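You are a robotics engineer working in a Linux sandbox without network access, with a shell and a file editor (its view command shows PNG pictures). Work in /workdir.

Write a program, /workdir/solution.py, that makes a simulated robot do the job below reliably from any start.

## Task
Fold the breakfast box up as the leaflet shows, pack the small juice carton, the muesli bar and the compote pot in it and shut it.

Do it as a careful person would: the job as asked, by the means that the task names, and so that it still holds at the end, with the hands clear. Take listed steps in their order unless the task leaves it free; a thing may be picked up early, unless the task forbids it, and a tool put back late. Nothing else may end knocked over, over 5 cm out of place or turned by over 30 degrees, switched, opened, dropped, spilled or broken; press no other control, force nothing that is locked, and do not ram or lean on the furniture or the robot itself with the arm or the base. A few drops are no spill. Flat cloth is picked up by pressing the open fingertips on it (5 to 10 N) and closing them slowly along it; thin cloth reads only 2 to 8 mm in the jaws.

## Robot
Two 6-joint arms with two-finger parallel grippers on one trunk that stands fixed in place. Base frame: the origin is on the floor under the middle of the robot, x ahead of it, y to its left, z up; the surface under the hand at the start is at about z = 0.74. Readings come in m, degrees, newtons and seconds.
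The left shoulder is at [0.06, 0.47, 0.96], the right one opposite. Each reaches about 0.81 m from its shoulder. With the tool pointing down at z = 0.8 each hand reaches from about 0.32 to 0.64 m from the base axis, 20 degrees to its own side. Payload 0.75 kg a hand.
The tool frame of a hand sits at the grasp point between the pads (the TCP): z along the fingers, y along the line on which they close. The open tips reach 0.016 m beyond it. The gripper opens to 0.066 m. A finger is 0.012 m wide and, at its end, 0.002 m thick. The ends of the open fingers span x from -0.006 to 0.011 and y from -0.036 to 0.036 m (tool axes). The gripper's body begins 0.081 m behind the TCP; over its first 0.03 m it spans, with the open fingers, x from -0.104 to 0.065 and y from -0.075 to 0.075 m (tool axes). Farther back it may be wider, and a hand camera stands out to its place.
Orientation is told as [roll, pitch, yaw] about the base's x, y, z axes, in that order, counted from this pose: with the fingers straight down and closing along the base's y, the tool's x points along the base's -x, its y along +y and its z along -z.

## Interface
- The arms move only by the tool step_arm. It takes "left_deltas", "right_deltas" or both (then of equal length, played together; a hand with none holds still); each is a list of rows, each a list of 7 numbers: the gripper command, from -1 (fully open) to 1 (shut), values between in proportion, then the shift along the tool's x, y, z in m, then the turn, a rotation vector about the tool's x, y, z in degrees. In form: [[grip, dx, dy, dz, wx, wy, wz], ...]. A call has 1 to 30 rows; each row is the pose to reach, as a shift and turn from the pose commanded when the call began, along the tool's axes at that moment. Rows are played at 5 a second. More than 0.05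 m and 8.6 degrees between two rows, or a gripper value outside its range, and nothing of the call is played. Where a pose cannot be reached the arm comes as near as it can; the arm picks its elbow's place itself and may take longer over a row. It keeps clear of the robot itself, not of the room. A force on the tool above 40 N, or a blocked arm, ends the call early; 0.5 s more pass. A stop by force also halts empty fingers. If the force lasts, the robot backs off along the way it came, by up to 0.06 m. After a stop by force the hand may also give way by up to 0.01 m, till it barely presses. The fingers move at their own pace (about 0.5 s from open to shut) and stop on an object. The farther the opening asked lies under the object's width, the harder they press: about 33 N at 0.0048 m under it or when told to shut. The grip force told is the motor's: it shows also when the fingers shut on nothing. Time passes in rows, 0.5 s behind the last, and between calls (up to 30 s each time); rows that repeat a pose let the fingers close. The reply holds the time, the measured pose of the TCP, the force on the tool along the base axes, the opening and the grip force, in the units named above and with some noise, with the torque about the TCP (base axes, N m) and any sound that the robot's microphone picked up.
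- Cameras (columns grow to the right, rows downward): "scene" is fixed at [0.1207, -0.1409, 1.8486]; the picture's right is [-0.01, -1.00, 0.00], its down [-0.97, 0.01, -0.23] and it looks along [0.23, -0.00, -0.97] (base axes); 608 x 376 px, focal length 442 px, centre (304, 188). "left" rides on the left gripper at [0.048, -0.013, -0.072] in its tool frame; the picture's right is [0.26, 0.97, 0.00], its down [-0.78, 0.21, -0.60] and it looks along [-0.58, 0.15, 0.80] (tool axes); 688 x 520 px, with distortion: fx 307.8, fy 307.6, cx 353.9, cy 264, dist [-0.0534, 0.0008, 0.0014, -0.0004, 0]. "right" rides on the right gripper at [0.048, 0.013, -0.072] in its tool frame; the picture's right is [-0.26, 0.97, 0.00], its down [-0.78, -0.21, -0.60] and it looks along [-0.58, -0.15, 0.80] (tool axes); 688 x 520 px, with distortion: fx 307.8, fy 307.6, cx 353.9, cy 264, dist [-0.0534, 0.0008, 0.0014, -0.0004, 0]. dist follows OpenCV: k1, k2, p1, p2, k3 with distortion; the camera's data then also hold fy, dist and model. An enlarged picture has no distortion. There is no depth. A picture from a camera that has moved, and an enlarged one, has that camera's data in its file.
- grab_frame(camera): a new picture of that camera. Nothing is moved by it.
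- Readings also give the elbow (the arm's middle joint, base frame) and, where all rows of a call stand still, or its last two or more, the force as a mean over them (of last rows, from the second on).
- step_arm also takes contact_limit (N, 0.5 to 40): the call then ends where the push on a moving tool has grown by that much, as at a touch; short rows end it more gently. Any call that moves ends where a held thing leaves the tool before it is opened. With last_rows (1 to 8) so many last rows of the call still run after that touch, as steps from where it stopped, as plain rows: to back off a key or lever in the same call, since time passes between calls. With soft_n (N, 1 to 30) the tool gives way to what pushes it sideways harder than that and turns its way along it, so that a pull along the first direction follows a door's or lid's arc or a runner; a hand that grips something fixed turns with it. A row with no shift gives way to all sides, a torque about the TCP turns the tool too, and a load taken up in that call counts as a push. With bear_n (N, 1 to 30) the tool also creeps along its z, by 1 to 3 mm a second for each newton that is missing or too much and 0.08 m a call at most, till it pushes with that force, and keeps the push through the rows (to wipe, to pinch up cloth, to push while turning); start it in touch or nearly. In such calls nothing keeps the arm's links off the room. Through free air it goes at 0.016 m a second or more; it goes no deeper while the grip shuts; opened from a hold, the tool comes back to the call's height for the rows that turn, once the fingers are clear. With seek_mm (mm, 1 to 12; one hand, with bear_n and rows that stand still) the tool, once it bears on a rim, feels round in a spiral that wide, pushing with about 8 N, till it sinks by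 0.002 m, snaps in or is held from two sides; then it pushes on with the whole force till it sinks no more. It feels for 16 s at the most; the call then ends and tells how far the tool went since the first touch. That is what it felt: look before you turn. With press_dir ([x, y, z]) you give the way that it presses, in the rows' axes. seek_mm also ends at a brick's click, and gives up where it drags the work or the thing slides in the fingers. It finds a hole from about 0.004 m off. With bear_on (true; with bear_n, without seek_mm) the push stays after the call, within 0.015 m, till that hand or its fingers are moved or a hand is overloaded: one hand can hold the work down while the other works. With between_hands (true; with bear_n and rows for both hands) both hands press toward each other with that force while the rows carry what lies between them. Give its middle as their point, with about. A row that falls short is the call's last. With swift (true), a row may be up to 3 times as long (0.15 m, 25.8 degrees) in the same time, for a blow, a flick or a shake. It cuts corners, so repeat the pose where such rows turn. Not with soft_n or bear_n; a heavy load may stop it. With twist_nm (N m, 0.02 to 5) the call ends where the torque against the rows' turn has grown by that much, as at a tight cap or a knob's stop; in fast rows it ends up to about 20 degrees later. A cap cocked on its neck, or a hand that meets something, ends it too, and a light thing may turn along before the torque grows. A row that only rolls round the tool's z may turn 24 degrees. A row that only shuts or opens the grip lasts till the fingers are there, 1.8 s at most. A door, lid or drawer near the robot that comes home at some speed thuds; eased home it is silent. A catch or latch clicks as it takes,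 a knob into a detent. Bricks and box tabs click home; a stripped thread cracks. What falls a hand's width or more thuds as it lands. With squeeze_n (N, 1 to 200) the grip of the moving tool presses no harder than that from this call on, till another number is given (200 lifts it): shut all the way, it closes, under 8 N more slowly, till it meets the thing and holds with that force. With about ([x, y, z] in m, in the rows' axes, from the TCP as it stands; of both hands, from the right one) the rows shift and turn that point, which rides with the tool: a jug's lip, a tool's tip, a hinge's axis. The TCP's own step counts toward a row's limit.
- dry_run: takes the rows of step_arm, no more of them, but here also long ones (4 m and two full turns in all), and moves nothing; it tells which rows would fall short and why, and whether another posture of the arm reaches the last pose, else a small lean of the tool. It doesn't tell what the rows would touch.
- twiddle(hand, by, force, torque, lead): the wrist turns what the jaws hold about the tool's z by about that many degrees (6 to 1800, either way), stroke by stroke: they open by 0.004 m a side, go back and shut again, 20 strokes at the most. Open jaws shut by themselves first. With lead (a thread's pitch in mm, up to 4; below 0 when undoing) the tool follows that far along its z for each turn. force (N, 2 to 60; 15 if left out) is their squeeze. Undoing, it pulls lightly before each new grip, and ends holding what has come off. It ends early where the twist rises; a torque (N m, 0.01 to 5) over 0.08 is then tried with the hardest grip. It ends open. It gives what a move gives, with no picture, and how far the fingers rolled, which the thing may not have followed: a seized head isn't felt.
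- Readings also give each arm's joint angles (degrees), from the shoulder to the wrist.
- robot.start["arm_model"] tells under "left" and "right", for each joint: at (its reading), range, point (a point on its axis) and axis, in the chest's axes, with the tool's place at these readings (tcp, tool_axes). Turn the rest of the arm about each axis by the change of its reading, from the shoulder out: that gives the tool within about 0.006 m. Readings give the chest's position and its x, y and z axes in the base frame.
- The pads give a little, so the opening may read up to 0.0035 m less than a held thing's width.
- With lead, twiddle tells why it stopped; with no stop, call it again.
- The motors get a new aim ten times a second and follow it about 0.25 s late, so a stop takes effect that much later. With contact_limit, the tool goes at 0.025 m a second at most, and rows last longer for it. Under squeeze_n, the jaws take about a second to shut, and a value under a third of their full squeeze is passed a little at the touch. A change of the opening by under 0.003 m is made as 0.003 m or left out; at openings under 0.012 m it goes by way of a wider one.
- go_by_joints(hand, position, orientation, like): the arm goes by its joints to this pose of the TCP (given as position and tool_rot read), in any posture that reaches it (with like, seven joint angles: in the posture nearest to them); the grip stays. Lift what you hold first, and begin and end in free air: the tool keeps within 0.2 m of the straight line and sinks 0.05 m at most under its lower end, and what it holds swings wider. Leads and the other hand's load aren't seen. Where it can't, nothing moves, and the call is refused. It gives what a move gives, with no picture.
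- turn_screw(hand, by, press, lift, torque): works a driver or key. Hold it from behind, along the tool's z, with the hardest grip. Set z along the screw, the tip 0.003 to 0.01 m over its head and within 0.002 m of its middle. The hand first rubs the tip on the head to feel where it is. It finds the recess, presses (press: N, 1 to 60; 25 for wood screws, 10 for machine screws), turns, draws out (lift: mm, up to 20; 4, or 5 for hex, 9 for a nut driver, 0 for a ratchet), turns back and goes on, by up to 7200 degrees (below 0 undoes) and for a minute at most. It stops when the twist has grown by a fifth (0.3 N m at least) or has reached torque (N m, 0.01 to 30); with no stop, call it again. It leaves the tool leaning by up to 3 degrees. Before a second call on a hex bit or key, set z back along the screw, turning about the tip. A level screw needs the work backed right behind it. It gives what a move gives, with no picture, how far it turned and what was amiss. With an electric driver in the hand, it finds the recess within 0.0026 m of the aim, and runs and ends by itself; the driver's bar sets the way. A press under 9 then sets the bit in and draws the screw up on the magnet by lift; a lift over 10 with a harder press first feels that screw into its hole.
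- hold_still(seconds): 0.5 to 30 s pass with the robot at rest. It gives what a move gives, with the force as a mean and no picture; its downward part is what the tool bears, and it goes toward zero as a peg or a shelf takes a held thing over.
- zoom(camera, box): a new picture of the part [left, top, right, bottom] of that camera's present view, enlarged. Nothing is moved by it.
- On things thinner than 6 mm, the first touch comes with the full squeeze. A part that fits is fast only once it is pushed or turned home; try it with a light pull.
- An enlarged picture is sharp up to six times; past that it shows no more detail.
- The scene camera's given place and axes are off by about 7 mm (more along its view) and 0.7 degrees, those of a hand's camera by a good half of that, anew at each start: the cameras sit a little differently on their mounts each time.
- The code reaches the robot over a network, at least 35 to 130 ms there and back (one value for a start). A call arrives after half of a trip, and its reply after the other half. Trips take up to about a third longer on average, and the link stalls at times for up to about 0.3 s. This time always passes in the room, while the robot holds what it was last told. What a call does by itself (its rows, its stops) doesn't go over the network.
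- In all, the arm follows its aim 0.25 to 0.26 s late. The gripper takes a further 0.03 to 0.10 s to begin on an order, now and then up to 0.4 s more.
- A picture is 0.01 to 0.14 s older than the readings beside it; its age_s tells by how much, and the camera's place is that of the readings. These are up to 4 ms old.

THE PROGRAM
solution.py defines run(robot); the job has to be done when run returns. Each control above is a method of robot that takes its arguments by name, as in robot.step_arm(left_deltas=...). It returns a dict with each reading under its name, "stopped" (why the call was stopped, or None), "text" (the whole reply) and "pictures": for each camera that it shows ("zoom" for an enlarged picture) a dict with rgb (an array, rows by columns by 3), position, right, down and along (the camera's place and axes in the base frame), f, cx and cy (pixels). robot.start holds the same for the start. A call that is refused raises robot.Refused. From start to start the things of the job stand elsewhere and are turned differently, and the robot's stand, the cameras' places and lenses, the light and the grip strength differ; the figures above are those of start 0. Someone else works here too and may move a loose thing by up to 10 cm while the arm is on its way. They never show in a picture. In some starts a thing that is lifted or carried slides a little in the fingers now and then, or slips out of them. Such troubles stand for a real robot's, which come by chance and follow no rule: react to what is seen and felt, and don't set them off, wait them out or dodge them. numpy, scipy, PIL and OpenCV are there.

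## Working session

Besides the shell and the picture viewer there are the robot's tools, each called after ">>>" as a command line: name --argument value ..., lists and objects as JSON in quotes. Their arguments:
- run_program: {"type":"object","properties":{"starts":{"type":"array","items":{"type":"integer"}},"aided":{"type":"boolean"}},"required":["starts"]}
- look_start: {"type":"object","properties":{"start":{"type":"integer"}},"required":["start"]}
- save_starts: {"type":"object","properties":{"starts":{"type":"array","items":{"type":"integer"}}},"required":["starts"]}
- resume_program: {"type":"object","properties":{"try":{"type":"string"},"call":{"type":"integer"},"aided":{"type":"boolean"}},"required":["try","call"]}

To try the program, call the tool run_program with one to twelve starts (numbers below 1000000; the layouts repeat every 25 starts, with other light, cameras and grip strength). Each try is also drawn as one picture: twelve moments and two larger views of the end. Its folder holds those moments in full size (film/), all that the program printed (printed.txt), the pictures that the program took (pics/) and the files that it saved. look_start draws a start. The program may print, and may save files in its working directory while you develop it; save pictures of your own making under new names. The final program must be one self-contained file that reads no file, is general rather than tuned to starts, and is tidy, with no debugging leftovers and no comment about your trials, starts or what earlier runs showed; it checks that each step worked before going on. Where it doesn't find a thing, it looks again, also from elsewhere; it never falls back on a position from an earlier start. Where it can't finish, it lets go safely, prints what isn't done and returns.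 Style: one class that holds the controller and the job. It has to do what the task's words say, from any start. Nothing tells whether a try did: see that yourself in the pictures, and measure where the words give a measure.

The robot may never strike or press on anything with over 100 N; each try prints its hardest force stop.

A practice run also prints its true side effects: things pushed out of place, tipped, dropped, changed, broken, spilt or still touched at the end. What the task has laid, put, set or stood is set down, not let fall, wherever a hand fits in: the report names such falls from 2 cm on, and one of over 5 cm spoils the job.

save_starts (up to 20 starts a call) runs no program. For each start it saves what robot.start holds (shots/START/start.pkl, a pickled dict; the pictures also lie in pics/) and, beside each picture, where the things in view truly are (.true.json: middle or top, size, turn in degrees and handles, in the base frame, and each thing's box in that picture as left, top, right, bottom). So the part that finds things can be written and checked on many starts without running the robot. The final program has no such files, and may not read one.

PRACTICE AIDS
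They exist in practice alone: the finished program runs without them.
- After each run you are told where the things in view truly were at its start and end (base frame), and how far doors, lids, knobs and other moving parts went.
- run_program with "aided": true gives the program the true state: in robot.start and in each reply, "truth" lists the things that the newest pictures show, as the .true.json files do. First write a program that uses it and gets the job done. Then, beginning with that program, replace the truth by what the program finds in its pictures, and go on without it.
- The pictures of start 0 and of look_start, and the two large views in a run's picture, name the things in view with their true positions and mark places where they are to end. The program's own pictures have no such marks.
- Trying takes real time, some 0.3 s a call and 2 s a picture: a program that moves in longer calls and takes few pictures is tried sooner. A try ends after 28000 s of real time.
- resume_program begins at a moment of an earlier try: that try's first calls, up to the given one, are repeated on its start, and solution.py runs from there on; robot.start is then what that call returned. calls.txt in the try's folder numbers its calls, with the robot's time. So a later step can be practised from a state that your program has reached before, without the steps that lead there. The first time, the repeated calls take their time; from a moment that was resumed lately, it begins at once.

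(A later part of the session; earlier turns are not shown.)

View /workdir/dev/a.png

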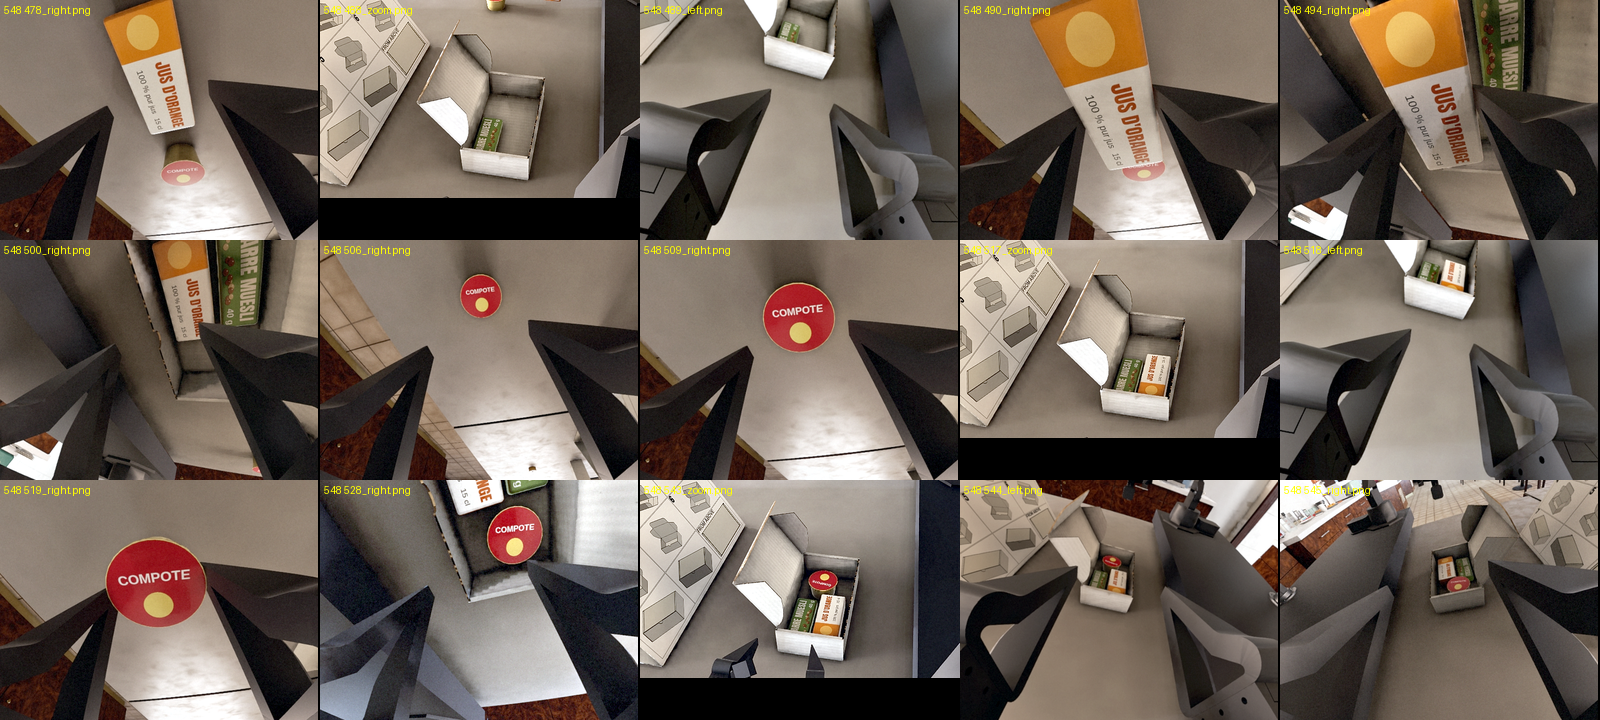

